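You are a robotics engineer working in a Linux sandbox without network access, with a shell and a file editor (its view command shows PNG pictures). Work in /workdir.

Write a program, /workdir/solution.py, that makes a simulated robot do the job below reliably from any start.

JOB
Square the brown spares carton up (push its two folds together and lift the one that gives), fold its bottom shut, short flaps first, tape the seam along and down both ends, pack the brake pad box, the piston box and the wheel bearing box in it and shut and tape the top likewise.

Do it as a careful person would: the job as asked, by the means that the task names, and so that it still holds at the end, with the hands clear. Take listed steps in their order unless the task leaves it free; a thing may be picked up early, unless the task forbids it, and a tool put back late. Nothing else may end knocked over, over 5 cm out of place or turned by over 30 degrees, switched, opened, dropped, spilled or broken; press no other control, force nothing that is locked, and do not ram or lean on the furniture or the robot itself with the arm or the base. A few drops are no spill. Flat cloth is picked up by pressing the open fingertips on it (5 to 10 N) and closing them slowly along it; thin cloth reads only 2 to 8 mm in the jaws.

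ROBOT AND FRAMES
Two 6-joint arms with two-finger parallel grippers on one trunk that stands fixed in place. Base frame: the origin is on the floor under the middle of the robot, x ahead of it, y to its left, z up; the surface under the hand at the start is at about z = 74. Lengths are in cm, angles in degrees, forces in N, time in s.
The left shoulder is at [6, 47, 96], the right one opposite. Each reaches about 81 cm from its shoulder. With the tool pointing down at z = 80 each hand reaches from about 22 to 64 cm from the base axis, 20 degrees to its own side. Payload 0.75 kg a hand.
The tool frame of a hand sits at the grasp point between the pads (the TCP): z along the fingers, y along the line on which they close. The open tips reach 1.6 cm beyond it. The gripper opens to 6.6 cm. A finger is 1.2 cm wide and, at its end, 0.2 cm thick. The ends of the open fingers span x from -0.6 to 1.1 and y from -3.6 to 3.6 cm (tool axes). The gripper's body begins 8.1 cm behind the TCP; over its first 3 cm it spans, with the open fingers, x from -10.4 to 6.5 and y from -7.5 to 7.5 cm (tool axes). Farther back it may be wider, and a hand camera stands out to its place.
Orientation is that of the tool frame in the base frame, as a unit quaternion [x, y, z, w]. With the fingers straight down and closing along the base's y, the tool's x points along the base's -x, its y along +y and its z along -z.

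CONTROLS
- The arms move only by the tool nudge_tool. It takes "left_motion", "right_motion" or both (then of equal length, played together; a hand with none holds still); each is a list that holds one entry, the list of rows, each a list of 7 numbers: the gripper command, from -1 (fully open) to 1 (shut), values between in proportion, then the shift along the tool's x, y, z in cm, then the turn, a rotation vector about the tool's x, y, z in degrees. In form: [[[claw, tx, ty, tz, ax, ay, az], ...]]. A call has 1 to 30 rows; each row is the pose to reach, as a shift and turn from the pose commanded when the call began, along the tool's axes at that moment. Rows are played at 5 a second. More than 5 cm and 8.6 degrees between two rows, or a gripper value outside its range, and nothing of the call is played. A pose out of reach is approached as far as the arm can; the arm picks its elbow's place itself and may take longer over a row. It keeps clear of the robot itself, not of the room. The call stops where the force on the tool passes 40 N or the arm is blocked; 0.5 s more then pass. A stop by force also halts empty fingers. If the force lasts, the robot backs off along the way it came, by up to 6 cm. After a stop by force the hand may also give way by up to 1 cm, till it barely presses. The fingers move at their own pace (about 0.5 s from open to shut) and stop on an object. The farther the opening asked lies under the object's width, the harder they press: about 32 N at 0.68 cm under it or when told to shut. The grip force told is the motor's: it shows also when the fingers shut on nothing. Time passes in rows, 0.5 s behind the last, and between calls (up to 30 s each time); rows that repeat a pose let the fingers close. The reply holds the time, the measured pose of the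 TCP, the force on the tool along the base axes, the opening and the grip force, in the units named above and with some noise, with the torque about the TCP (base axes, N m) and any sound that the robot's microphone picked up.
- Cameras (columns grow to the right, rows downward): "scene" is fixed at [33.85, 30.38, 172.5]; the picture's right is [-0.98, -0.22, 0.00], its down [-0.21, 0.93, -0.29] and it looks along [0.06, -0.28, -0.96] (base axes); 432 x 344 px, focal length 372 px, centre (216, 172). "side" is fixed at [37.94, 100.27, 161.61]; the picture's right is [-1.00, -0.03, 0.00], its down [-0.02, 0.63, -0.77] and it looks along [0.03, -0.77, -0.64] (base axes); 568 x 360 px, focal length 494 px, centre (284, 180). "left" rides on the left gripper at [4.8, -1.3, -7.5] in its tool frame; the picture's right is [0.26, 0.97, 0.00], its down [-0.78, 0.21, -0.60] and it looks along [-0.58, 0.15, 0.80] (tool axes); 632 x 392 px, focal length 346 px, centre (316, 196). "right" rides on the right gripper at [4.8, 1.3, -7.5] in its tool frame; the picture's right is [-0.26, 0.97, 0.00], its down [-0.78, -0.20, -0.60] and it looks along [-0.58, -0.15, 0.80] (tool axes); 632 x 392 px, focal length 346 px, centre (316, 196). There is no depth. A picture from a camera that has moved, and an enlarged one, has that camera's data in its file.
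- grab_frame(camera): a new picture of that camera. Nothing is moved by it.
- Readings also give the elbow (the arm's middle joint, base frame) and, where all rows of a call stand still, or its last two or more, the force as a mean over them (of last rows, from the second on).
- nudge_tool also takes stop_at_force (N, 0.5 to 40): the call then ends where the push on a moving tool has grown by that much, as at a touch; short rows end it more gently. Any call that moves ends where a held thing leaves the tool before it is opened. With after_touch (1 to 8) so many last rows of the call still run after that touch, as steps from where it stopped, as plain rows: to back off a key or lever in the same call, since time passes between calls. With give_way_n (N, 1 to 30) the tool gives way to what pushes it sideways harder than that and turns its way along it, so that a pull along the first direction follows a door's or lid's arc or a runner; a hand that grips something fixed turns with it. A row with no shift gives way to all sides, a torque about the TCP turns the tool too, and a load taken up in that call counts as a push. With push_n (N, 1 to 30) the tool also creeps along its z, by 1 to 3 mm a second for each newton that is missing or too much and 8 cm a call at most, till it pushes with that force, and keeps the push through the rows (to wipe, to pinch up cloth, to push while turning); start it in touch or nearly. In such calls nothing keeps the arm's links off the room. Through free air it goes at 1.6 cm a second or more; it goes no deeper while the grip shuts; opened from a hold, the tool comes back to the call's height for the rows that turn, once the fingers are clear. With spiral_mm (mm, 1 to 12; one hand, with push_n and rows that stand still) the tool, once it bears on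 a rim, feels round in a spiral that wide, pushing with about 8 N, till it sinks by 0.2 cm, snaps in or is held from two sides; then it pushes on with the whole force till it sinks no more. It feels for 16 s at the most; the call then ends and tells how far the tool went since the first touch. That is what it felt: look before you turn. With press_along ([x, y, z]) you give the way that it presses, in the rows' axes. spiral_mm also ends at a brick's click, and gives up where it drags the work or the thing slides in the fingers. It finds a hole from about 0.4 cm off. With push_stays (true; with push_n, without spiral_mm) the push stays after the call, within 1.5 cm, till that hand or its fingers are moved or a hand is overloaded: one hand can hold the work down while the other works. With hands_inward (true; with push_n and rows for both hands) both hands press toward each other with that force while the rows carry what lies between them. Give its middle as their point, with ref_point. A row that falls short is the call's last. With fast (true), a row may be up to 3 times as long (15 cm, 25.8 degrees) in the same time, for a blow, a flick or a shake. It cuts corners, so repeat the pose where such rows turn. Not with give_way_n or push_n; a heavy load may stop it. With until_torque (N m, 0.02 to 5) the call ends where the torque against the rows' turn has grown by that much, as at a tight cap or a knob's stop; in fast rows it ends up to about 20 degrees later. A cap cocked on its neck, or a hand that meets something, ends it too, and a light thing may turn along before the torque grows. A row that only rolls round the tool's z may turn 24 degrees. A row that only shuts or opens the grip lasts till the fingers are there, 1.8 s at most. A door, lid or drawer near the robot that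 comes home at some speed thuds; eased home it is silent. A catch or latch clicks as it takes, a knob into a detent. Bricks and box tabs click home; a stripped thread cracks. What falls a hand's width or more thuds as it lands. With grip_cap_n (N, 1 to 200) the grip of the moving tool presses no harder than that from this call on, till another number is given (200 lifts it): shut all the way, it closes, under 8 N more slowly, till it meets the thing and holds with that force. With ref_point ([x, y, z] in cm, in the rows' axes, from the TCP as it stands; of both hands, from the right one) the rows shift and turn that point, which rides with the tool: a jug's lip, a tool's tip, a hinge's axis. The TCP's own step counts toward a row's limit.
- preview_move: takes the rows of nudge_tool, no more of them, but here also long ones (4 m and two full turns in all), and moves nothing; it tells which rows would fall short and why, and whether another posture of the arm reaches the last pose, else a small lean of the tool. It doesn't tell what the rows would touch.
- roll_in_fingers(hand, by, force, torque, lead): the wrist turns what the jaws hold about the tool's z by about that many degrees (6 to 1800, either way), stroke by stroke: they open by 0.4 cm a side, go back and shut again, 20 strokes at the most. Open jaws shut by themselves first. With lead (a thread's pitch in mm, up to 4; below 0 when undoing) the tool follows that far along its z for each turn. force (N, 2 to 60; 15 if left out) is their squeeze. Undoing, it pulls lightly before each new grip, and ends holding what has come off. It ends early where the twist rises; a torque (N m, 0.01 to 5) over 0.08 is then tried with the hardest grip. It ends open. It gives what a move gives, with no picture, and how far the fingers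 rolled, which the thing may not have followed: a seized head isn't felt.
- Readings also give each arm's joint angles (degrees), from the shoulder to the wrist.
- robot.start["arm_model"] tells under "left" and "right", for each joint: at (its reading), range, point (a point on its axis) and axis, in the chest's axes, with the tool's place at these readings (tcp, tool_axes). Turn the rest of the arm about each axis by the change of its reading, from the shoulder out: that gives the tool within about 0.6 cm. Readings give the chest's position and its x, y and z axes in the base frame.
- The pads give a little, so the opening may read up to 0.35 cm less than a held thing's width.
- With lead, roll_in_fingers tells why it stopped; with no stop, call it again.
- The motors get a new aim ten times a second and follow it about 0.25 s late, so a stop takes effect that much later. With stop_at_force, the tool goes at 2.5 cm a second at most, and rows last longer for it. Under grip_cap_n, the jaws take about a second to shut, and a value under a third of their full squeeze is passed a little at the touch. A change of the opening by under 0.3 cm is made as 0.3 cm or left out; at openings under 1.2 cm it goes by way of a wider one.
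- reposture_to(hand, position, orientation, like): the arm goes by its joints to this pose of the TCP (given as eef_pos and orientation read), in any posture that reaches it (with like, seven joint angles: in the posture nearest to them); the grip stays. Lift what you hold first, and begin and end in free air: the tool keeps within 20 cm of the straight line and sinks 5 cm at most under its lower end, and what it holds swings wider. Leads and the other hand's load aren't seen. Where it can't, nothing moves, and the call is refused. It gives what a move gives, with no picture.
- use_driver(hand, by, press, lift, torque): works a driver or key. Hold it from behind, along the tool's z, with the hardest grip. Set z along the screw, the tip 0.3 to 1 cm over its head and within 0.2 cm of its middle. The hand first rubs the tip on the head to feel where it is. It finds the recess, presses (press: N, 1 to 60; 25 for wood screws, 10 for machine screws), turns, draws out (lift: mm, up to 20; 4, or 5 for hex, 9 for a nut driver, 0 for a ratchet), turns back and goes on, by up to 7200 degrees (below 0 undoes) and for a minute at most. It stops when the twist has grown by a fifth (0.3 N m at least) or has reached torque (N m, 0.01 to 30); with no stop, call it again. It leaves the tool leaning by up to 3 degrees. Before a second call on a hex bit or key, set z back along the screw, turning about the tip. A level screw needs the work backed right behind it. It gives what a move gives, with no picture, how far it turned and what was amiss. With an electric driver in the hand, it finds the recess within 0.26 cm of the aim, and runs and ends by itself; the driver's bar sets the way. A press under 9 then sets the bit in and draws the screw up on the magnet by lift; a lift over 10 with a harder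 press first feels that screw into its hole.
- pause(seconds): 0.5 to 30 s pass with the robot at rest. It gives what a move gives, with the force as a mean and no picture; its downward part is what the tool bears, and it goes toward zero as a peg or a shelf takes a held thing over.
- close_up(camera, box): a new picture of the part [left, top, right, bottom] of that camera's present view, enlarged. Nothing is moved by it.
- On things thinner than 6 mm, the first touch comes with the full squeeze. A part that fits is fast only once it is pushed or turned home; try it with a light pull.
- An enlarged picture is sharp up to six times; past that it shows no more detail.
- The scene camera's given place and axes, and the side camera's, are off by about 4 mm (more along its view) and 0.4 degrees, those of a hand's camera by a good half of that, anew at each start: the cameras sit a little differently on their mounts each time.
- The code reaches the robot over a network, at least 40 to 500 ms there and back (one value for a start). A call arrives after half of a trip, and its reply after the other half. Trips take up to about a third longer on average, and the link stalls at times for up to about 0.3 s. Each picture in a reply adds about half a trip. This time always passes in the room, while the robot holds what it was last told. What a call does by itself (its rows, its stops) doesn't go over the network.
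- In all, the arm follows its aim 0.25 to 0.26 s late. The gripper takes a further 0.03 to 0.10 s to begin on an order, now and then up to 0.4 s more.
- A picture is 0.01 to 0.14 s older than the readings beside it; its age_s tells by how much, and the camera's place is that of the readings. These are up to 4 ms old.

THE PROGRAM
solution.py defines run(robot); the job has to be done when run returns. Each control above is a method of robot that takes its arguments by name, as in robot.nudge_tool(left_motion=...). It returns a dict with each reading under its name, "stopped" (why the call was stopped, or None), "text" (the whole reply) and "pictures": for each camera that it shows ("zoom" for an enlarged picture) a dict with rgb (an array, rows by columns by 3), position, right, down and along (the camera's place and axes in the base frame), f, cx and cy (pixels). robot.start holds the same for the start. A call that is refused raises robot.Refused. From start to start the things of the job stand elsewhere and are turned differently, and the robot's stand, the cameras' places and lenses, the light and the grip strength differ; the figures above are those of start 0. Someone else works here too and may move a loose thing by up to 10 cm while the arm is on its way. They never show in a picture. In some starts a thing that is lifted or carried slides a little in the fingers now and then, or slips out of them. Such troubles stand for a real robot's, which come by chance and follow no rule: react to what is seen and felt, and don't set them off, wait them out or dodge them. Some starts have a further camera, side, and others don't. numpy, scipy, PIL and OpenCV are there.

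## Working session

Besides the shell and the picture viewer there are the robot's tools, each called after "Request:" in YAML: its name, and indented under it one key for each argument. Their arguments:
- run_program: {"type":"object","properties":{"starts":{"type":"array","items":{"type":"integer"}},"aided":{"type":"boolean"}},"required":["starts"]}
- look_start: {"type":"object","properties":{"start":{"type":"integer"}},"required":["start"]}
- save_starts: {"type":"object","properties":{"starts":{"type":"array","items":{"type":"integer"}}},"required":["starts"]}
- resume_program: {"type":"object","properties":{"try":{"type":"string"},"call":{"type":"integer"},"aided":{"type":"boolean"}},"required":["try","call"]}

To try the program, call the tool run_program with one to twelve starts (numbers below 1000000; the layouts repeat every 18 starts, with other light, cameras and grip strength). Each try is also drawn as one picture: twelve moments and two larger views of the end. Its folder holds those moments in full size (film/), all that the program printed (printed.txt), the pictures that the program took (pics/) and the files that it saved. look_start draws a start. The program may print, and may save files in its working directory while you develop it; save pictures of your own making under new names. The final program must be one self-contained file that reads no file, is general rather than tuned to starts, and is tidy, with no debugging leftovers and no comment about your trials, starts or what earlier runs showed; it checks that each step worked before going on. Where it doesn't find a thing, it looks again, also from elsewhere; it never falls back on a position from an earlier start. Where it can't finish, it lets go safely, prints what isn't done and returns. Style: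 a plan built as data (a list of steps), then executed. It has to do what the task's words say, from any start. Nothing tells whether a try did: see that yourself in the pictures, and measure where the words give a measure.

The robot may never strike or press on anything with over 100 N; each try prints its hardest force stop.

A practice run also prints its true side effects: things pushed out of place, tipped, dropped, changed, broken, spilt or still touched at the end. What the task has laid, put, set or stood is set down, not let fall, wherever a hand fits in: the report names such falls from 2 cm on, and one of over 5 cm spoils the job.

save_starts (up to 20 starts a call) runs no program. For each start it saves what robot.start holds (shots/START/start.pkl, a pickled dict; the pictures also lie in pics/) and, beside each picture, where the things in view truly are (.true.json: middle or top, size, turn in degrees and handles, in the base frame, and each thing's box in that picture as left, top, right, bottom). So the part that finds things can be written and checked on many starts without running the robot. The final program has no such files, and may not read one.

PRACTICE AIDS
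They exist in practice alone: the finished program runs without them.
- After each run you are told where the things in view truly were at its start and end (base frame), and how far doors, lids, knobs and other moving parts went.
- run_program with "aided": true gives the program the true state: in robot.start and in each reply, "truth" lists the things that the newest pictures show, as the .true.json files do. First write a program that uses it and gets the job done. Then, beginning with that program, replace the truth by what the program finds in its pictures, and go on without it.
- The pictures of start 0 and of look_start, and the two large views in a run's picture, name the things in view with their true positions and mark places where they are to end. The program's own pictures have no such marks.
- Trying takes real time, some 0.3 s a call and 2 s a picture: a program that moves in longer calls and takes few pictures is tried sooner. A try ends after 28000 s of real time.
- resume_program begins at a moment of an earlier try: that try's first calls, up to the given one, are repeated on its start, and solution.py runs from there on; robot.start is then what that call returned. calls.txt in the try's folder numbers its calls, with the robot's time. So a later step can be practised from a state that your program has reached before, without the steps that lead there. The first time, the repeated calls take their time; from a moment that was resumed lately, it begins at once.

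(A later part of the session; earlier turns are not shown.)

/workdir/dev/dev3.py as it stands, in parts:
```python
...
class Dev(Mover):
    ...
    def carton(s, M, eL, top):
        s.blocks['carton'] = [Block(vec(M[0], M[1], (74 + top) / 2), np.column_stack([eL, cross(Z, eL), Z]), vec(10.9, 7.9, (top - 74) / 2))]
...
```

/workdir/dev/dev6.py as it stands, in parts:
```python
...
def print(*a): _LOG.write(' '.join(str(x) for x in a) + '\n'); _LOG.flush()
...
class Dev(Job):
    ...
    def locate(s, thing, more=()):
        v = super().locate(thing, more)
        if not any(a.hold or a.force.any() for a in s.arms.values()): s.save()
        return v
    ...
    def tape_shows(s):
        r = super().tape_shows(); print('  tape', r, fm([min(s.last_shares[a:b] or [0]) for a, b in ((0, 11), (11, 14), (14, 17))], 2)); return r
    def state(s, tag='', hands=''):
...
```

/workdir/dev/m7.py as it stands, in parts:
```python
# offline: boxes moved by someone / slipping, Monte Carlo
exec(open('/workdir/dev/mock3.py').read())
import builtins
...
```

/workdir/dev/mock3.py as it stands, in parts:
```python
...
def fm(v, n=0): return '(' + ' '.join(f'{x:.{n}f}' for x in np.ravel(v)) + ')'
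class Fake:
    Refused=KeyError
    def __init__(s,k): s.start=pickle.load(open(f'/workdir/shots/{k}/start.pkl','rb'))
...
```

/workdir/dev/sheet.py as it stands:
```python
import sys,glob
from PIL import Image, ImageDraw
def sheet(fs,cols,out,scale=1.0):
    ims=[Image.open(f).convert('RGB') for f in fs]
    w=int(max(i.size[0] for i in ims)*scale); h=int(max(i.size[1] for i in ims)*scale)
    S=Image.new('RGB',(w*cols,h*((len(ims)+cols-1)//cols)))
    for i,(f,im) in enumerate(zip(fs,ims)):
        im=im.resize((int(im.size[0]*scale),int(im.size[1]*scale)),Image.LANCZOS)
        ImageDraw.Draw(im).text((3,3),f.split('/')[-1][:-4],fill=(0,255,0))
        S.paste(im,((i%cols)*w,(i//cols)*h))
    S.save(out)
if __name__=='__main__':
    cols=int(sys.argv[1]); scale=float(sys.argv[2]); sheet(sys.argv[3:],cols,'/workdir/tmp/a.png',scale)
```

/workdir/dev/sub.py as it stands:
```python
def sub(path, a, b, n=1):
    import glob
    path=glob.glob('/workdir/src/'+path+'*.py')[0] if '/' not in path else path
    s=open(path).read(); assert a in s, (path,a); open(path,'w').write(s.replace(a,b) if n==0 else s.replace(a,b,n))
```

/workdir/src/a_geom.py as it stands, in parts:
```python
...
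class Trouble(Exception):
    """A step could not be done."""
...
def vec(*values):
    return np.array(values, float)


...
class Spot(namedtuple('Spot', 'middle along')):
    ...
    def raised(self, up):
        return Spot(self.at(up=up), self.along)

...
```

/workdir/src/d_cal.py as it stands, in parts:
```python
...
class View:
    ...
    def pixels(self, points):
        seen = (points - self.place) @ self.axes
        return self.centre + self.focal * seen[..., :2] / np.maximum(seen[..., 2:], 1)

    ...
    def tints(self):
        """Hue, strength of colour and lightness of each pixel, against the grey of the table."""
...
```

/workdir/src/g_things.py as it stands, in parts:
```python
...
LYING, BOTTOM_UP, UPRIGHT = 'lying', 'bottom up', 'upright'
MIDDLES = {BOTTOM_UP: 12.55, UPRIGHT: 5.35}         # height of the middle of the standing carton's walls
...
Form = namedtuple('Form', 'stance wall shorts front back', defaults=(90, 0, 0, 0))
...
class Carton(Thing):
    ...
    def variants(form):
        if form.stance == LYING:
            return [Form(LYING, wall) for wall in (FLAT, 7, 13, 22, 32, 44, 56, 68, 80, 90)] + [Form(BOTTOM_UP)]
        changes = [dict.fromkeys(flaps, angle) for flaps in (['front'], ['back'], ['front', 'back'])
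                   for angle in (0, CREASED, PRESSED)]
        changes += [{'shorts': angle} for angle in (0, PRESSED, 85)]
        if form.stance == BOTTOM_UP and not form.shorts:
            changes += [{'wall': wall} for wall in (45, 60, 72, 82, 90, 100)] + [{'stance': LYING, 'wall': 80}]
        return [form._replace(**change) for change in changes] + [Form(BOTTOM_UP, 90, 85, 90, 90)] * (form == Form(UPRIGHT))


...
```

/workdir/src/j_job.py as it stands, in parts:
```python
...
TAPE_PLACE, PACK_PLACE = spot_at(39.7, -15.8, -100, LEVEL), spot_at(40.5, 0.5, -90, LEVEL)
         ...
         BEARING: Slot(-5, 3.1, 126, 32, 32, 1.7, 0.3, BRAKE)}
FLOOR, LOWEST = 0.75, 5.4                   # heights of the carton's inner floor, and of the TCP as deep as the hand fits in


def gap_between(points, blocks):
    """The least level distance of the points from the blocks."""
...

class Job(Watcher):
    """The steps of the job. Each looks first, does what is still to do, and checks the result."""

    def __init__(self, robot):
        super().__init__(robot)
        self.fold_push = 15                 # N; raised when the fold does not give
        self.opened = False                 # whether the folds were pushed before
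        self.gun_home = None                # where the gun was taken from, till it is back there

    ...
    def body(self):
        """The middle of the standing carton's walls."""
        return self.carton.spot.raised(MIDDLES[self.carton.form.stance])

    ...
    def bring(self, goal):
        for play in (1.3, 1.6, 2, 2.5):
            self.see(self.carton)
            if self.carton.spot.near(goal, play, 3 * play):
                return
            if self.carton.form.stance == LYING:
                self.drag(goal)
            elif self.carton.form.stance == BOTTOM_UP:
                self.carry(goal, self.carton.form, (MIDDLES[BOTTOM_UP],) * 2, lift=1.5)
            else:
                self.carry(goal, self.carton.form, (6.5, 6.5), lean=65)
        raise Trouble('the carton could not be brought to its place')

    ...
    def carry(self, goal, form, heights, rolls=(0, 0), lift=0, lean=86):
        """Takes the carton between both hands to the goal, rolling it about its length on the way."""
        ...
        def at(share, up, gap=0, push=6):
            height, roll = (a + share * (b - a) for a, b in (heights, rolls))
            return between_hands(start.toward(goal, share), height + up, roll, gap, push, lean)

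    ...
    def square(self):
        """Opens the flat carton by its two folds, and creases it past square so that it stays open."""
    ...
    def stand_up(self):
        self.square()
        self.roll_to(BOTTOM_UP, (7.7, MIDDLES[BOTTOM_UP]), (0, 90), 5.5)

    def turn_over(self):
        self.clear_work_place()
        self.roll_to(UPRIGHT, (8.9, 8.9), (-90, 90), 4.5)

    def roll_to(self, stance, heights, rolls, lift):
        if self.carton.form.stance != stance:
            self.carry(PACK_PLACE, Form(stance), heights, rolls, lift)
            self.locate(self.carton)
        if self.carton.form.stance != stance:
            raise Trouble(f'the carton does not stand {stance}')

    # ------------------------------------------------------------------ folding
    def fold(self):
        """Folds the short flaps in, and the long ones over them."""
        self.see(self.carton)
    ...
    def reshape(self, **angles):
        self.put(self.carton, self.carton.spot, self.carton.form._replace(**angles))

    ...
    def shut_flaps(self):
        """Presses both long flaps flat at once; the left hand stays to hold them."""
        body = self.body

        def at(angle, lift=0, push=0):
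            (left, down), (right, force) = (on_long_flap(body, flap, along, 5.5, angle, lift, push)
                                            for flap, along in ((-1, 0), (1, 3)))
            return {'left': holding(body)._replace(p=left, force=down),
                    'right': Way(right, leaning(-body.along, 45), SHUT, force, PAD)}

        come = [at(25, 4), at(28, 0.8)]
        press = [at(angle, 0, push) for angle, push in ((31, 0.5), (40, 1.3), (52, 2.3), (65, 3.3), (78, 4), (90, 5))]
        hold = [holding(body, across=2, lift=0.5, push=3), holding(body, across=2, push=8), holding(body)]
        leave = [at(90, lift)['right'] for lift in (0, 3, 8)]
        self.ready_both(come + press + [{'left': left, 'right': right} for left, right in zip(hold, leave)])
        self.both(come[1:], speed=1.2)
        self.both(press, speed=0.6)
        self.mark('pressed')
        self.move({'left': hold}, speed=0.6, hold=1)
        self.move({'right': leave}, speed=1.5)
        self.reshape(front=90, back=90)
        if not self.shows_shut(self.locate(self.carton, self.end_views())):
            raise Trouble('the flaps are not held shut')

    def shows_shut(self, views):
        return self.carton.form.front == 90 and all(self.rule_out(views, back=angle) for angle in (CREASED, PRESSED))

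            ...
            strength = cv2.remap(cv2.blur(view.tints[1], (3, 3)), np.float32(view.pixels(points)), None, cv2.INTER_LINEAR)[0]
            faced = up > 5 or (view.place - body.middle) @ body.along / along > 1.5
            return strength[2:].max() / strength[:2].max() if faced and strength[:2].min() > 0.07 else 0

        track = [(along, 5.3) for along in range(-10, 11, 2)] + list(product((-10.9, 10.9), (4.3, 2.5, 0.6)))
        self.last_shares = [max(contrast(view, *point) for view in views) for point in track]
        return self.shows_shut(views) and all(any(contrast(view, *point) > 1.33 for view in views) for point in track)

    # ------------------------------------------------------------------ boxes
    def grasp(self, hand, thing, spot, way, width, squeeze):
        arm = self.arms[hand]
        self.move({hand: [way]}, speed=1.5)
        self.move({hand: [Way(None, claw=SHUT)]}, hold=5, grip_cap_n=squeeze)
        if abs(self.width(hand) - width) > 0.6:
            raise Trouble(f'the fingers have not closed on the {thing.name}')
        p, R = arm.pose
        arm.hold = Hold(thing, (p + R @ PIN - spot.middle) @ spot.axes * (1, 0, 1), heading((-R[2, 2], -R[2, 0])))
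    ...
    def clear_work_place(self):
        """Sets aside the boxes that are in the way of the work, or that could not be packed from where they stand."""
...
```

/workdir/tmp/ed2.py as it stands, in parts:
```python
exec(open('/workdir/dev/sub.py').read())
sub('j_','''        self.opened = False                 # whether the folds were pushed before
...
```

```bash
cd /workdir
grep -n "Trouble\|GAVE\|==" runs/138_start100/log.txt | cut -c1-170; for s in 110 111 112; do echo $s; grep -h "Trouble\|stick\|tape [TF]\|heard=rip'" runs/138_start$s/log.txt | sed -e 's/C([^)]*) y[-0-9]* W([^)]*) b([^)]*) t([^)]*)//' | cut -c1-130; done
```

```text
1:== 0 [0.0] calibrate the arms
2:== 1 [81.0] find the things
8:== 2 [113.1] square the carton up
35:== 3 [329.5] stand it bottom up
41:== 4 [375.7] fold its bottom shut
64:== 5 [534.6] tape its bottom
114:== 6 [770.0] turn it over
120:== 7 [827.8] pack the brake pad box
124:Trouble at "pack the brake pad box": stopped in row 4 (left hand): the held thing left the tool; the commanded pose is now the measured one
131:== 8 [929.5] pack the piston box
137:== 9 [984.4] pack the wheel bearing box
143:== 10 [1043.9] fold its top shut
144:== 11 [1043.9] tape its top
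162:Trouble at "tape its top": stopped in row 9 (right hand): the held thing left the tool; the commanded pose is now the measured one
187:Trouble at "tape its top": the tape gun was not found
212:Trouble at "tape its top": the tape gun was not found
237:Trouble at "tape its top": the tape gun was not found
262:Trouble at "tape its top": the tape gun was not found
287:Trouble at "tape its top": the tape gun was not found
312:Trouble at "tape its top": the tape gun was not found
337:Trouble at "tape its top": the tape gun was not found
338:GAVE UP
110
  [644.0] stick   |l e(-0.7 -0.5 0.4) F(0 -3 22) |r e(0.3 0.3 -0.4) F(-3 1 -9)
  [645.7] stick   |l e(-0.7 -0.5 0.4) F(0 -3 22) |r e(0.2 0.4 -0.4) F(-3 2 -10)
  [647.4] stick   |l e(-0.7 -0.5 0.4) F(0 -3 22) |r e(0.2 0.4 -0.4) F(-2 4 -9)
   >> 660.9 ['heard=rip']
   >> 684.4 ['heard=rip']
   >> 694.1 ['heard=rip']
  tape True (2.23 1.92 1.96)
   >> 1290.3 ['heard=rip']
  [1290.3] stick   |l e(-1.4 -0.8 0.1) F(2 -8 20) |r e(-0.0 0.3 -0.1) F(-2 3 -8)
   >> 1307.5 ['heard=rip']
   >> 1327.5 ['heard=rip']
   >> 1335.3 ['heard=rip']
  tape True (2.35 2.02 1.84)
111
  [691.8] stick   |l e(-1.5 -0.9 0.4) F(0 -5 24) |r e(0.2 0.1 0.1) F(-3 2 -9)
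  [693.6] stick   |l e(-1.5 -0.9 0.4) F(0 -5 24) |r e(0.2 0.2 -0.3) F(2 9 -4)
  [695.7] stick   |l e(-1.5 -0.9 0.4) F(0 -5 24) |r e(0.1 0.3 -0.1) F(-2 5 -9)
   >> 707.6 ['heard=rip']
   >> 709.7 ['heard=rip']
   >> 734.2 ['heard=rip']
   >> 745.2 ['heard=rip']
   >> 747.7 ['heard=rip']
  tape True (2.38 2.06 1.92)
   >> 1335.8 ['heard=rip']
  [1335.8] stick   |l e(-1.1 -0.6 0.2) F(3 -10 20) |r e(0.1 0.2 -0.2) F(-2 3 -7)
   >> 1348.0 ['heard=rip']
   >> 1349.8 ['heard=rip']
   >> 1374.2 ['heard=rip']
   >> 1382.9 ['heard=rip']
  tape True (2.37 1.89 2.09)
112
  [591.2] stick   |l e(-0.6 -0.4 0.0) F(1 -3 21) |r e(0.0 0.2 -0.1) F(-1 4 -6)
  [592.9] stick   |l e(-0.6 -0.4 0.0) F(1 -3 21) |r e(-0.1 0.3 -0.2) F(-2 3 -8)
  [594.5] stick   |l e(-0.7 -0.4 0.0) F(1 -3 21) |r e(-0.1 0.4 -0.2) F(-3 3 -10)
   >> 606.1 ['heard=rip']
   >> 608.0 ['heard=rip']
   >> 631.1 ['heard=rip']
   >> 640.3 ['heard=rip']
   >> 642.5 ['heard=rip']
  tape True (2.37 1.75 1.93)
   >> 1139.6 ['heard=rip']
  [1142.2] stick   |l e(0.1 0.3 -0.2) F(0 0 21) |r e(-0.2 0.4 -0.1) F(-2 2 -8)
   >> 1155.7 ['heard=rip']
   >> 1178.7 ['heard=rip']
   >> 1187.0 ['heard=rip']
   >> 1189.4 ['heard=rip']
  tape True (2.44 2.03 1.96)
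```

View /workdir/runs/138_start100/film.png

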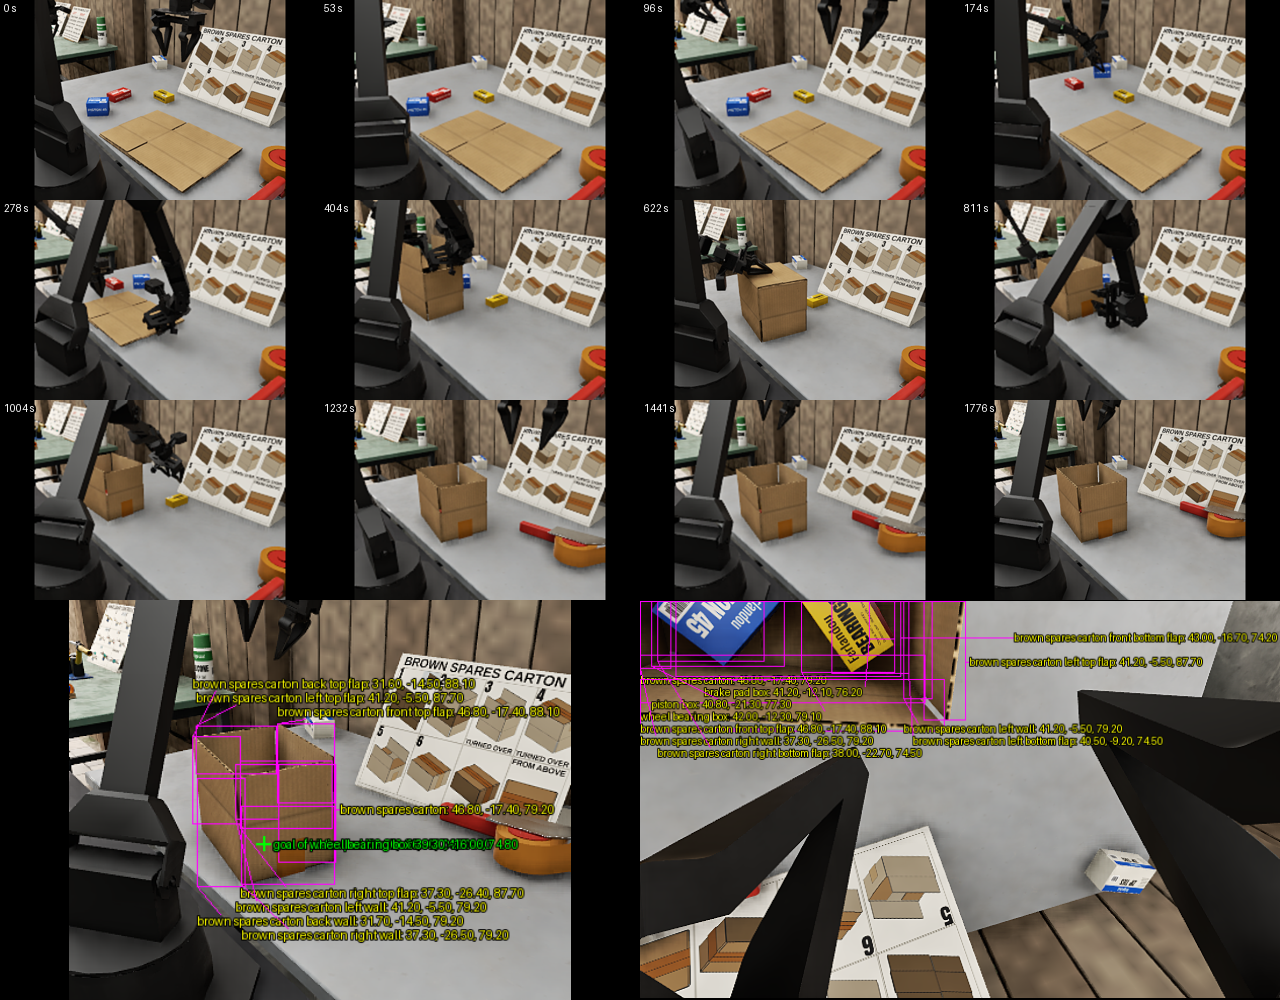

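```bash
cd /workdir && sed -n '114,175p' runs/138_start100/log.txt | cut -c1-200; grep -l "thing left\|slipped\|slid" runs/1{15,18,19,20,21,37,38}_start*/{log,printed}.txt 2>/dev/null | while read f; do echo $f; grep -h "Trouble.*\(thing left\|slipped\|slid\)" $f | cut -c1-120; done; ls -d runs/1{15,18,19,20,21,37,38}_start* | wc -l
```

```text
== 6 [770.0] turn it over
  [793] v71 confirm carton 0/160261 err(0.19 0.32 -0.75)
  [828] v73 ok carton (90 0 0 0) (40.7 0.6 -88.1) err(0.21 0.37 -0.10) mis 0.018 firm 1162 next (90 85 90 90) 511 W(90) b(90 90 90 90) t(0 2 0 1)
  [828] v73 confirm brake  2/2237 err(0.10 0.22 -0.27)
  [828] v73 confirm piston 0/2487 err(0.13 0.36 -1.48)
  [828] v73 confirm wheel  3/2562 err(0.05 0.22 -0.61)
== 7 [827.8] pack the brake pad box
  [838] v74 ok brake   (51.8 18.2 -91.1) err(0.10 0.23 -0.06) mis 0.000 firm 122
  [843] v75 confirm brake  0/15454 err(0.10 0.23 -0.06)
   >> 849.8 ['stopped in row 4 (left hand)=the held thing left the tool; the commanded pose is now the m', 'l(1 0 1)(0.0 0.0 -0.0)(25 40 0 76 33 56 -86)(51.9 16.0 84.2)', 'r(-1 -2 -2)(0.1 -0.0 -0.0)(5
Trouble at "pack the brake pad box": stopped in row 4 (left hand): the held thing left the tool; the commanded pose is now the measured one
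  [868] v77 ok carton (90 0 0 0) (40.6 0.6 -88.3) err(0.19 0.36 -0.33) mis 0.022 firm 1062 next (90 85 90 90) 623 W(90) b(90 90 90 90) t(0 2 0 1)
  [871] v79 ok carton (90 0 0 0) (40.6 0.7 -87.9) err(0.19 0.45 0.11) mis 0.020 firm 1123 next (90 85 90 90) 614 W(90) b(90 90 90 90) t(0 2 0 1)
  [881] v80 ok brake   (51.4 15.9 -95.0) err(0.12 0.30 1.99) mis 0.000 firm 27
  [886] v81 confirm brake  0/15474 err(0.12 0.30 1.99)
  [912] v82 hold brake  (0.4 -0.2 1.3 -0.3 -0.3) mis 0.023 w 4.9 err(0.1 0.0 -0.4)
  [930] v84 ok carton (90 0 0 0) (40.7 0.7 -88.5) err(0.20 0.48 -0.50) mis 0.020 firm 1109 next (90 85 90 90) 579 W(90) b(90 90 90 90) t(0 2 0 1)
== 8 [929.5] pack the piston box
  [933] v86 ok carton (90 0 0 0) (40.6 0.7 -88.0) err(0.17 0.40 -0.04) mis 0.020 firm 1165 next (90 85 90 90) 601 W(90) b(90 90 90 90) t(0 2 0 1)
  [937] v87 ok piston  (61.6 10.5 -31.9) err(0.12 0.38 -1.93) mis 0.000 firm 88
  [947] v88 confirm piston 0/17077 err(0.12 0.38 -1.93)
  [963] v89 hold piston (-0.0 0.4 -2.6 -0.4 0.0) mis 0.036 w 5.29 err(0.1 0.3 0.2)
  [984] v91 ok carton (90 85 90 90) (40.7 0.6 -88.3) err(0.21 0.37 -0.28) mis 0.013 firm 1356 next (90 85 90 51) -439 W(90) b(90 90 90 90) t(0 2 0 1)
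== 9 [984.4] pack the wheel bearing box
  [990] v93 ok carton (90 85 90 90) (40.6 0.7 -88.3) err(0.18 0.45 -0.26) mis 0.015 firm 1341 next (90 85 0 90) -310 W(90) b(90 90 90 90) t(0 2 0 1)
  [998] v94 ok wheel   (61.5 -13.8 0.3) err(0.01 0.30 0.34) mis 0.003 firm 103
  [1006] v95 confirm wheel  0/14644 err(0.01 0.30 0.34)
  [1026] v96 hold wheel  (-0.2 0.2 -0.5 0.2 0.1) mis 0.000 w 4.58 err(-0.4 0.1 0.2)
  [1044] v98 ok carton (90 85 90 90) (40.7 0.5 -88.0) err(0.24 0.24 -0.04) mis 0.018 firm 1121 next (90 85 0 90) -208 W(90) b(90 90 90 90) t(0 2 0 1)
== 10 [1043.9] fold its top shut
== 11 [1043.9] tape its top
  [1078] v102 ok carton (90 85 90 90) (40.7 0.7 -88.6) err(0.26 0.46 -0.63) mis 0.048 firm 1526 next (90 85 90 51) -1106 W(90) b(90 90 90 90) t(0 2 0 1)
  rule out {'back': 28} 3022
  rule out {'back': 51} 1152
  tape False (1.09 0.99 1.00)
  [1083] v103 ok tape g  (39.5 -64.6 -1.3) err(0.09 0.35 -0.26) mis 0.032 firm 610
  [1102] v105 confirm carton 0/128829 err(0.26 0.46 -0.63)
  [1129] v107 ok carton (90 85 90 90) (39.4 -15.7 -100.9) err(0.19 0.28 0.08) mis 0.018 firm 1691 next (90 85 90 28) -302 W(90) b(90 90 90 90) t(1 1 0 1)
  [1148] v109 confirm carton 2888/75790 err(0.19 0.28 0.08)
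  [1153.3] pressed  C(39.2 -15.9 79.2) y-101 W(90) b(90 90 90 90) t(1 1 0 3) |l e(0.3 0.3 -0.4) F(0 -1 9) |r e(-0.5 -0.1 -0.8) F(1 0 2)
  [1167] v111 ok carton (90 85 90 90) (39.3 -15.5 -101.2) err(0.05 0.41 -0.22) mis 0.051 firm 1162 next (90 85 51 90) 50 W(90) b(90 90 90 90) t(1 1 0 -5)
  rule out {'back': 28} 1143
  rule out {'back': 51} 434
  [1166.8] shut C(39.2 -15.9 79.2) y-101 W(90) b(90 90 90 90) t(1 1 0 -5) |l e(-0.2 0.7 -2.9) F(2 -6 12)
  [1172] v112 confirm tape g 486/36124 err(0.09 0.35 -0.26)
  [1181] v113 hold tape g (-0.1 -0.4 -2.3 -1.0 0.0) mis 0.043 w 2.16 err(-0.5 0.2 0.4) piv 92.7 true 93.1
  [1184] v114 hold tape g (0.4 -0.0 2.4 0.3 0.1) mis 0.018 w 2.16 err(-0.5 0.3 0.4) piv 110.4 true 111.3
   >> 1187.3 ['heard=thud', 'stopped in row 9 (right hand)=the held thing left the tool; the commanded pose is now the ', 'l(0 2 2)(0.1 0.3 0.1)(70 54 0 53 -60 43 -103)(40.1 -13.7 89.3)', 'r(0 0 1)(0.
Trouble at "tape its top": stopped in row 9 (right hand): the held thing left the tool; the commanded pose is now the measured one
  [1220] v118 ok carton (90 85 90 90) (39.4 -15.7 -101.1) err(0.16 0.30 -0.08) mis 0.038 firm 1974 next (90 85 90 51) -1179 W(90) b(90 90 90 90) t(1 1 0 -1)
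  rule out {'back': 28} 2193
  rule out {'back': 51} 1197
  tape False (1.02 0.99 0.99)
  [1224] v119 NO tape g  (39.8 -52.7 -17.9) err(-14.59 -12.22 61.05) mis 0.360 firm 32
  [1224] v119 NO tape g  (58.5 -41.4 -123.5) err(4.07 -0.89 -44.55) mis 0.156 firm 123
  [1224] v119 NO tape g  (58.6 -41.5 -124.5) err(4.23 -1.04 -45.46) mis 0.156 firm 132
  [1224] v119 NO tape g  (58.5 -41.3 -123.7) err(4.06 -0.77 -44.68) mis 0.159 firm 113
  [1224] v119 NO tape g  (61.7 -64.6 114.3) err(7.35 -24.12 13.33) mis 0.282 firm 79
  [1228] v120 NO tape g  (38.0 -62.4 7.8) err(-16.25 -22.02 87.77) mis 0.392 firm 91
  [1228] v120 NO tape g  (53.3 -41.4 -101.2) err(-0.99 -1.04 -21.21) mis 0.235 firm 51
  [1228] v120 NO tape g  (61.8 -64.6 116.9) err(7.50 -24.23 16.86) mis 0.288 firm 70
  [1228] v120 NO tape g  (53.1 -41.2 -100.8) err(-1.20 -0.84 -20.80) mis 0.231 firm 36
runs/118_start23/log.txt
Trouble at "square the carton up": a move ended early: stopped in row 5 (left hand): the held thing left the tool; the c
Trouble at "pack the piston box": a move ended early: stopped in row 8 (left hand): the held thing left the tool; the co
runs/119_start19/log.txt
Trouble at "tape its top": stopped in row 9 (right hand): the held thing left the tool; the commanded pose is now the me
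runs/119_start24/log.txt
Trouble at "square the carton up": stopped in row 5 (left hand): the held thing left the tool; the commanded pose is now
Trouble at "pack the wheel bearing box": the wheel bearing box has slid in the fingers
Trouble at "tape its top": stopped in row 6 (right hand): the held thing left the tool; the commanded pose is now the me
runs/119_start31/log.txt
Trouble at "square the carton up": stopped in row 7 (left hand): the held thing left the tool; the commanded pose is now
Trouble at "pack the brake pad box": stopped in row 6 (left hand): the held thing left the tool; the commanded pose is n
runs/121_start100/printed.txt
Trouble at "tape its bottom": stopped in row 20 (right hand): the held thing left the tool; the commanded pose is now th
runs/121_start103/printed.txt
Trouble at "pack the wheel bearing box": stopped in row 5 (left hand): the held thing left the tool; the commanded pose 
runs/138_start100/log.txt
Trouble at "pack the brake pad box": stopped in row 4 (left hand): the held thing left the tool; the commanded pose is n
Trouble at "tape its top": stopped in row 9 (right hand): the held thing left the tool; the commanded pose is now the me
68
```

```bash
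cd /workdir && cat > tmp/ed3.py <<'EOF'
exec(open('/workdir/dev/sub.py').read())
sub('g_',''' + [Form(BOTTOM_UP, 90, 85, 90, 90)] * (form == Form(UPRIGHT))''','')
sub('j_','''        self.square()
        self.roll_to(BOTTOM_UP, (7.7, MIDDLES[BOTTOM_UP]), (0, 90), 5.5)

    def turn_over(self):
        self.clear_work_place()
        self.roll_to(UPRIGHT, (8.9, 8.9), (-90, 90), 4.5)

    def roll_to(self, stance, heights, rolls, lift):
        if self.carton.form.stance != stance:
            self.carry(PACK_PLACE, Form(stance), heights, rolls, lift)
            self.locate(self.carton)
        if self.carton.form.stance != stance:
            raise Trouble(f'the carton does not stand {stance}')
''','''        self.square()
        if self.carton.form.stance == LYING:
            self.carry(PACK_PLACE, Form(BOTTOM_UP), (7.7, MIDDLES[BOTTOM_UP]), (0, 90), lift=5.5)
            self.locate(self.carton)
        if self.carton.form.stance == LYING:
            raise Trouble('the carton has not been stood up')

    def turn_over(self):
        """Open and upright the carton has the same outline as shut and bottom up; the tape tells them apart."""
        self.clear_work_place()
        form = self.carton.form
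        if form.stance == BOTTOM_UP:
            self.carry(PACK_PLACE, Form(UPRIGHT), (8.9, 8.9), (-90, 90), lift=4.5)
        if strip_shows(self.locate(self.carton), self.carton.spot.raised(MIDDLES[BOTTOM_UP]), SEAM):
            self.reshape(stance=BOTTOM_UP, shorts=85, front=90, back=90)
            raise Trouble('the carton has not been turned over')
''')
sub('j_','''        form = self.carton.form
        if form.stance == BOTTOM_UP:
            self.carry(PACK_PLACE, Form(UPRIGHT)''','''        if self.carton.form.stance == BOTTOM_UP:
            self.carry(PACK_PLACE, Form(UPRIGHT)''')
s=open('/workdir/src/j_job.py').read()
a=s.index("        body = self.body\n\n        def contrast(view"); b=s.index("    # ------------------------------------------------------------------ boxes")
s=s[:a]+"        return self.shows_shut(views) and strip_shows(views, self.body, SEAM + LEGS)\n\n"+s[b:]
s=s.replace('''class Job(Watcher):''','''def strip_shows(views, body, track):
    """Tells whether the colour is stronger than on the card beside it, all along the track. Glare may wash it out in a view."""
    def contrast(view, along, up):
        points = vec([body.at(along, across, up) for across in (-3.4, 3.4, -1.7, -0.9, 0.9, 1.7)])
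        strength = cv2.remap(cv2.blur(view.tints[1], (3, 3)), np.float32(view.pixels(points)), None, cv2.INTER_LINEAR)[0]
        faced = up > 5 or (view.place - body.middle) @ body.along / along > 1.5
        return strength[2:].max() / strength[:2].max() if faced and strength[:2].min() > 0.07 else 0

    return all(any(contrast(view, *point) > 1.33 for view in views) for point in track)


class Job(Watcher):''')
s=s.replace('''as deep as the hand fits in
''','''as deep as the hand fits in
# Where the tape has to lie: along the carton, and up from the middle of its walls.
SEAM, LEGS = [(along, 5.3) for along in range(-10, 11, 2)], list(product((-10.9, 10.9), (4.3, 2.5, 0.6)))
''')
open('/workdir/src/j_job.py','w').write(s)
sub('/workdir/dev/dev6.py',"print('  tape', r, fm([min(s.last_shares[a:b] or [0]) for a, b in ((0, 11), (11, 14), (14, 17))], 2))","print('  tape', r)")
sub('/workdir/dev/mock3.py',"class Fake:","def strip_shows(*a): return False\nclass Fake:")
EOF
python3 tmp/ed3.py; ls runs/138_start100/*.jpg | sed -n '98,112p' | xargs -n1 basename | tr '\n' ' '; grep -n -A12 "Trouble.*tape its top" runs/119_start24/log.txt | head -16 | cut -c1-160;  grep -n -A8 "Trouble.*tape its top" runs/119_start19/log.txt | head -12 | cut -c1-160; ls runs/121_start100/pics | grep png | sed -n '68,84p' | tr '\n' ' '
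```

```text
v112confr.jpg v113see_r.jpg v114see_r.jpg v115end_l.jpg v116end_r.jpg v117local.jpg v118locar.jpg v119locar.jpg v120locar.jpg v121survr.jpg v122survl.jpg v123survl.jpg v124survl.jpg v125survr.jpg v126survr.jpg 161:Trouble at "tape its top": the tape gun does not hang as it should
162-  [1290] v140 hold tape g (1.3 -0.4 7.9 0.0 0.2) mis 0.041 w 2.16 err(0.1 0.0 -0.1) piv 115.9 true 116.8
163-  [1336] v144 ok carton (90 85 51 51) (38.8 -15.6 -100.9) err(-0.34 -0.08 0.05) mis 0.015 firm 2283 next (90 85 51 90) -621 W(90) b(90 90 90 90) t(87 87 52 
164-  tape False (0.96 1.01 1.02)
165-  [1341] v145 ok tape g  (41.9 -64.3 -1.0) err(-0.40 0.18 -1.04) mis 0.021 firm 520
166-  [1353] v147 confirm carton 1132/104601 err(-0.34 -0.08 0.05)
167-  [1358.2] pressed  C(39.2 -15.5 79.2) y-101 W(90) b(90 90 90 90) t(90 90 89 90) |l e(0.2 -0.1 -0.1) F(-2 5 7) |r e(-0.4 0.0 -0.3) F(0 -1 5)
168-  [1371] v149 ok carton (90 85 90 90) (38.8 -15.5 -99.7) err(-0.40 0.06 1.28) mis 0.007 firm 1702 next (90 85 28 90) -65 W(90) b(90 90 90 90) t(90 90 90 89)
169-  rule out {'back': 28} 1703
170-  rule out {'back': 51} 773
171-  [1371.2] shut C(39.2 -15.6 79.2) y-101 W(90) b(90 90 90 90) t(90 90 90 89) |l e(0.2 -0.0 -0.2) F(1 -1 20)
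172-  [1378] v150 confirm tape g 153/37694 err(-0.40 0.18 -1.04)
173-   >> 1384.3 ['stopped in row 6 (right hand)=the held thing left the tool; the commanded pose is now the ', 'l(0 1 3)(-0.0 -0.1 -0.0)(72 60 0 53 -76 38 -86)
174:Trouble at "tape its top": stopped in row 6 (right hand): the held thing left the tool; the commanded pose is now the measured one
175-  [1408] v154 ok carton (90 85 51 51) (38.8 -15.6 -100.6) err(-0.33 0.03 0.38) mis 0.013 firm 2490 next (90 85 51 90) -598 W(90) b(90 90 90 90) t(87 87 52 5
176-  tape False (1.00 1.01 1.03)
123:Trouble at "tape its top": stopped in row 9 (right hand): the held thing left the tool; the commanded pose is now the measured one
124-  [1314] v109 ok carton (90 85 51 51) (39.5 -15.6 -100.2) err(0.27 0.28 -0.20) mis 0.008 firm 2945 next (90 85 51 90) -829 W(90) b(90 90 90 90) t(87 87 52 5
125-  tape False (1.01 1.01 1.00)
126-  [1318] v110 ok tape g  (42.4 -47.2 0.1) err(0.41 0.35 0.13) mis 0.040 firm 412
127-  [1336] v112 confirm carton 488/99052 err(0.27 0.28 -0.20)
128-  [1342.2] pressed  C(39.2 -15.8 79.2) y-100 W(90) b(90 90 90 90) t(90 90 90 90) |l e(0.2 -0.0 0.1) F(-1 4 10) |r e(0.0 -0.2 -0.1) F(2 0 8)
129-  [1356] v114 ok carton (90 85 90 90) (39.6 -15.5 -100.1) err(0.27 0.41 -0.07) mis 0.007 firm 1547 next (90 85 28 90) -136 W(90) b(90 90 90 90) t(90 90 90 9
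130-  rule out {'back': 28} 2221
131-  rule out {'back': 51} 821
324_left.png 327_right.png 332_left.png 335_right.png 338_right.png 341_right.png 344_right.png 347_left.png 352_left.png 355_left.png 358_right.png 361_right.png 364_right.png 367_left.png 370_left.png 373_right.png 378_right.png 
```

```bash
cd /workdir && python3 dev/sheet.py 3 0.8 runs/138_start100/v116end_r.jpg runs/138_start100/v119locar.jpg runs/138_start100/v120locar.jpg runs/121_start100/pics/{335,338,341}_right.png; grep -n "Trouble\|GAVE" runs/119_start24/log.txt | cut -c1-120
```

```text
17:Trouble at "square the carton up": stopped in row 5 (left hand): the held thing left the tool; the commanded pose is 
29:Trouble at "square the carton up": the fold has not given
119:Trouble at "pack the wheel bearing box": the wheel bearing box is not where it was seen
128:Trouble at "pack the wheel bearing box": the wheel bearing box has slid in the fingers
161:Trouble at "tape its top": the tape gun does not hang as it should
174:Trouble at "tape its top": stopped in row 6 (right hand): the held thing left the tool; the commanded pose is now th
189:Trouble at "tape its top": the tape gun does not hang as it should
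191:GAVE UP
```

View /workdir/tmp/a.png

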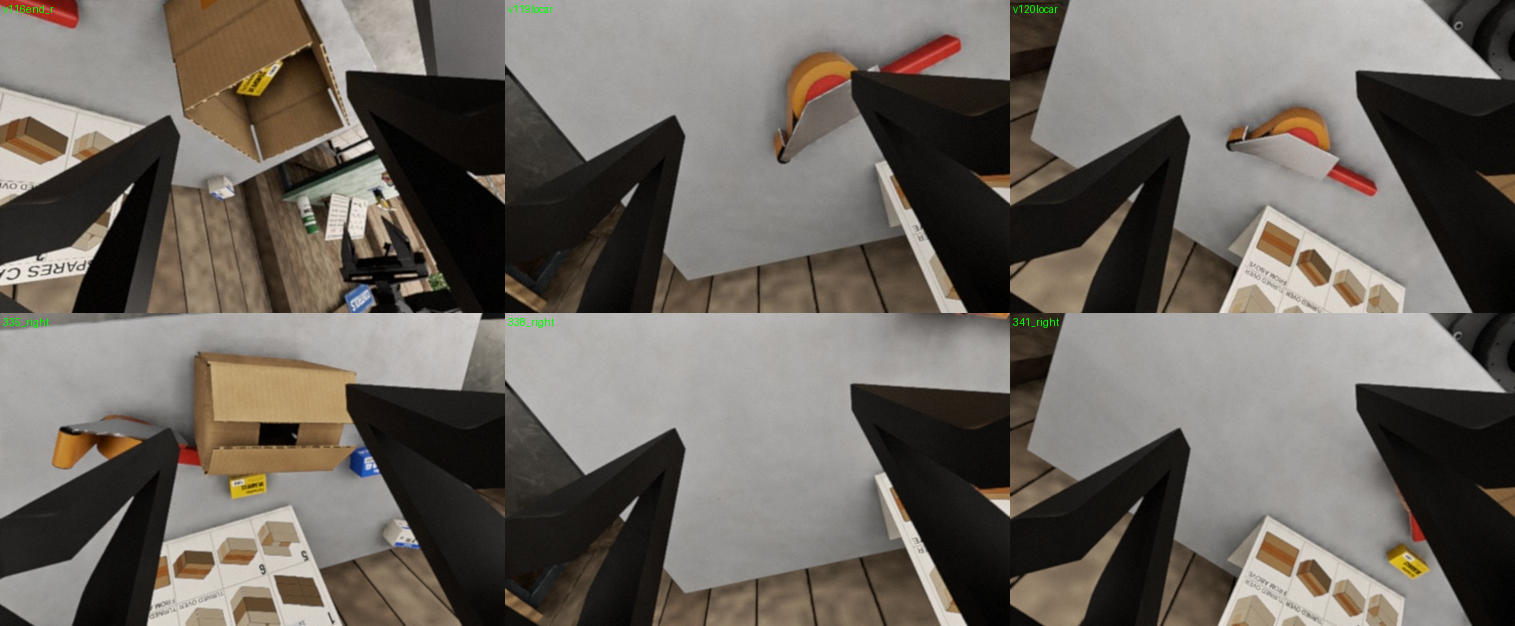

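```bash
cd /workdir && sed -n 1,133p src/a_geom.py | grep -n "def \|class " ; grep -n -A14 "def leaning" src/a_geom.py; grep -n -A45 "^class Spot" src/a_geom.py
```

```text
19:class Trouble(Exception):
23:class NoRoom(Trouble):
27:class FellShort(Trouble):
31:def vec(*values):
35:def unit(v):
39:def cross(a, b):
43:def sin(degrees):
47:def cos(degrees):
51:def heading(v):
55:def wrap(degrees, period=360):
59:def turn(axis, degrees):
63:def turn_by(vector):
68:def turn_of(R):
73:def about_y(degrees):
78:def about_z(degrees):
83:def frame(z, x=None, y=None):
92:def leaning(toward, degrees):
98:class Spot(namedtuple('Spot', 'middle along')):
102:    def across(self):
106:    def axes(self):
110:    def both_ways(self):
113:    def at(self, along=0, across=0, up=0):
116:    def holds(self, hulls):
119:    def raised(self, up):
122:    def toward(self, other, share):
126:    def near(self, other, distance, degrees):
131:def spot_at(x, y, direction, z):
92:def leaning(toward, degrees):
93-    """Tool axes: fingers down, their tips ahead by that angle, the hand camera behind them."""
94-    toward = unit(toward)
95-    return frame(toward * sin(degrees) - Z * cos(degrees), x=-toward * cos(degrees) - Z * sin(degrees))
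96-
97-
98-class Spot(namedtuple('Spot', 'middle along')):
99-    """A place with a level direction."""
100-
101-    @property
102-    def across(self):
103-        return cross(Z, self.along)
104-
105-    @property
106-    def axes(self):
98:class Spot(namedtuple('Spot', 'middle along')):
99-    """A place with a level direction."""
100-
101-    @property
102-    def across(self):
103-        return cross(Z, self.along)
104-
105-    @property
106-    def axes(self):
107-        return np.column_stack([self.along, self.across, Z])
108-
109-    @property
110-    def both_ways(self):
111-        return self, Spot(self.middle, -self.along)
112-
113-    def at(self, along=0, across=0, up=0):
114-        return self.middle + self.axes @ (along, across, up)
115-
116-    def holds(self, hulls):
117-        return [self.middle + hull @ self.axes.T for hull in hulls]
118-
119-    def raised(self, up):
120-        return Spot(self.at(up=up), self.along)
121-
122-    def toward(self, other, share):
123-        return Spot(self.middle + share * (other.middle - self.middle),
124-                    about_z(share * wrap(heading(other.along) - heading(self.along))) @ self.along)
125-
126-    def near(self, other, distance, degrees):
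127-        return (np.linalg.norm((self.middle - other.middle)[:2]) < distance
128-                and abs(wrap(heading(self.along) - heading(other.along))) < degrees)
129-
130-
131-def spot_at(x, y, direction, z):
132-    return Spot(vec(x, y, z), vec(cos(direction), sin(direction), 0))
133-
```

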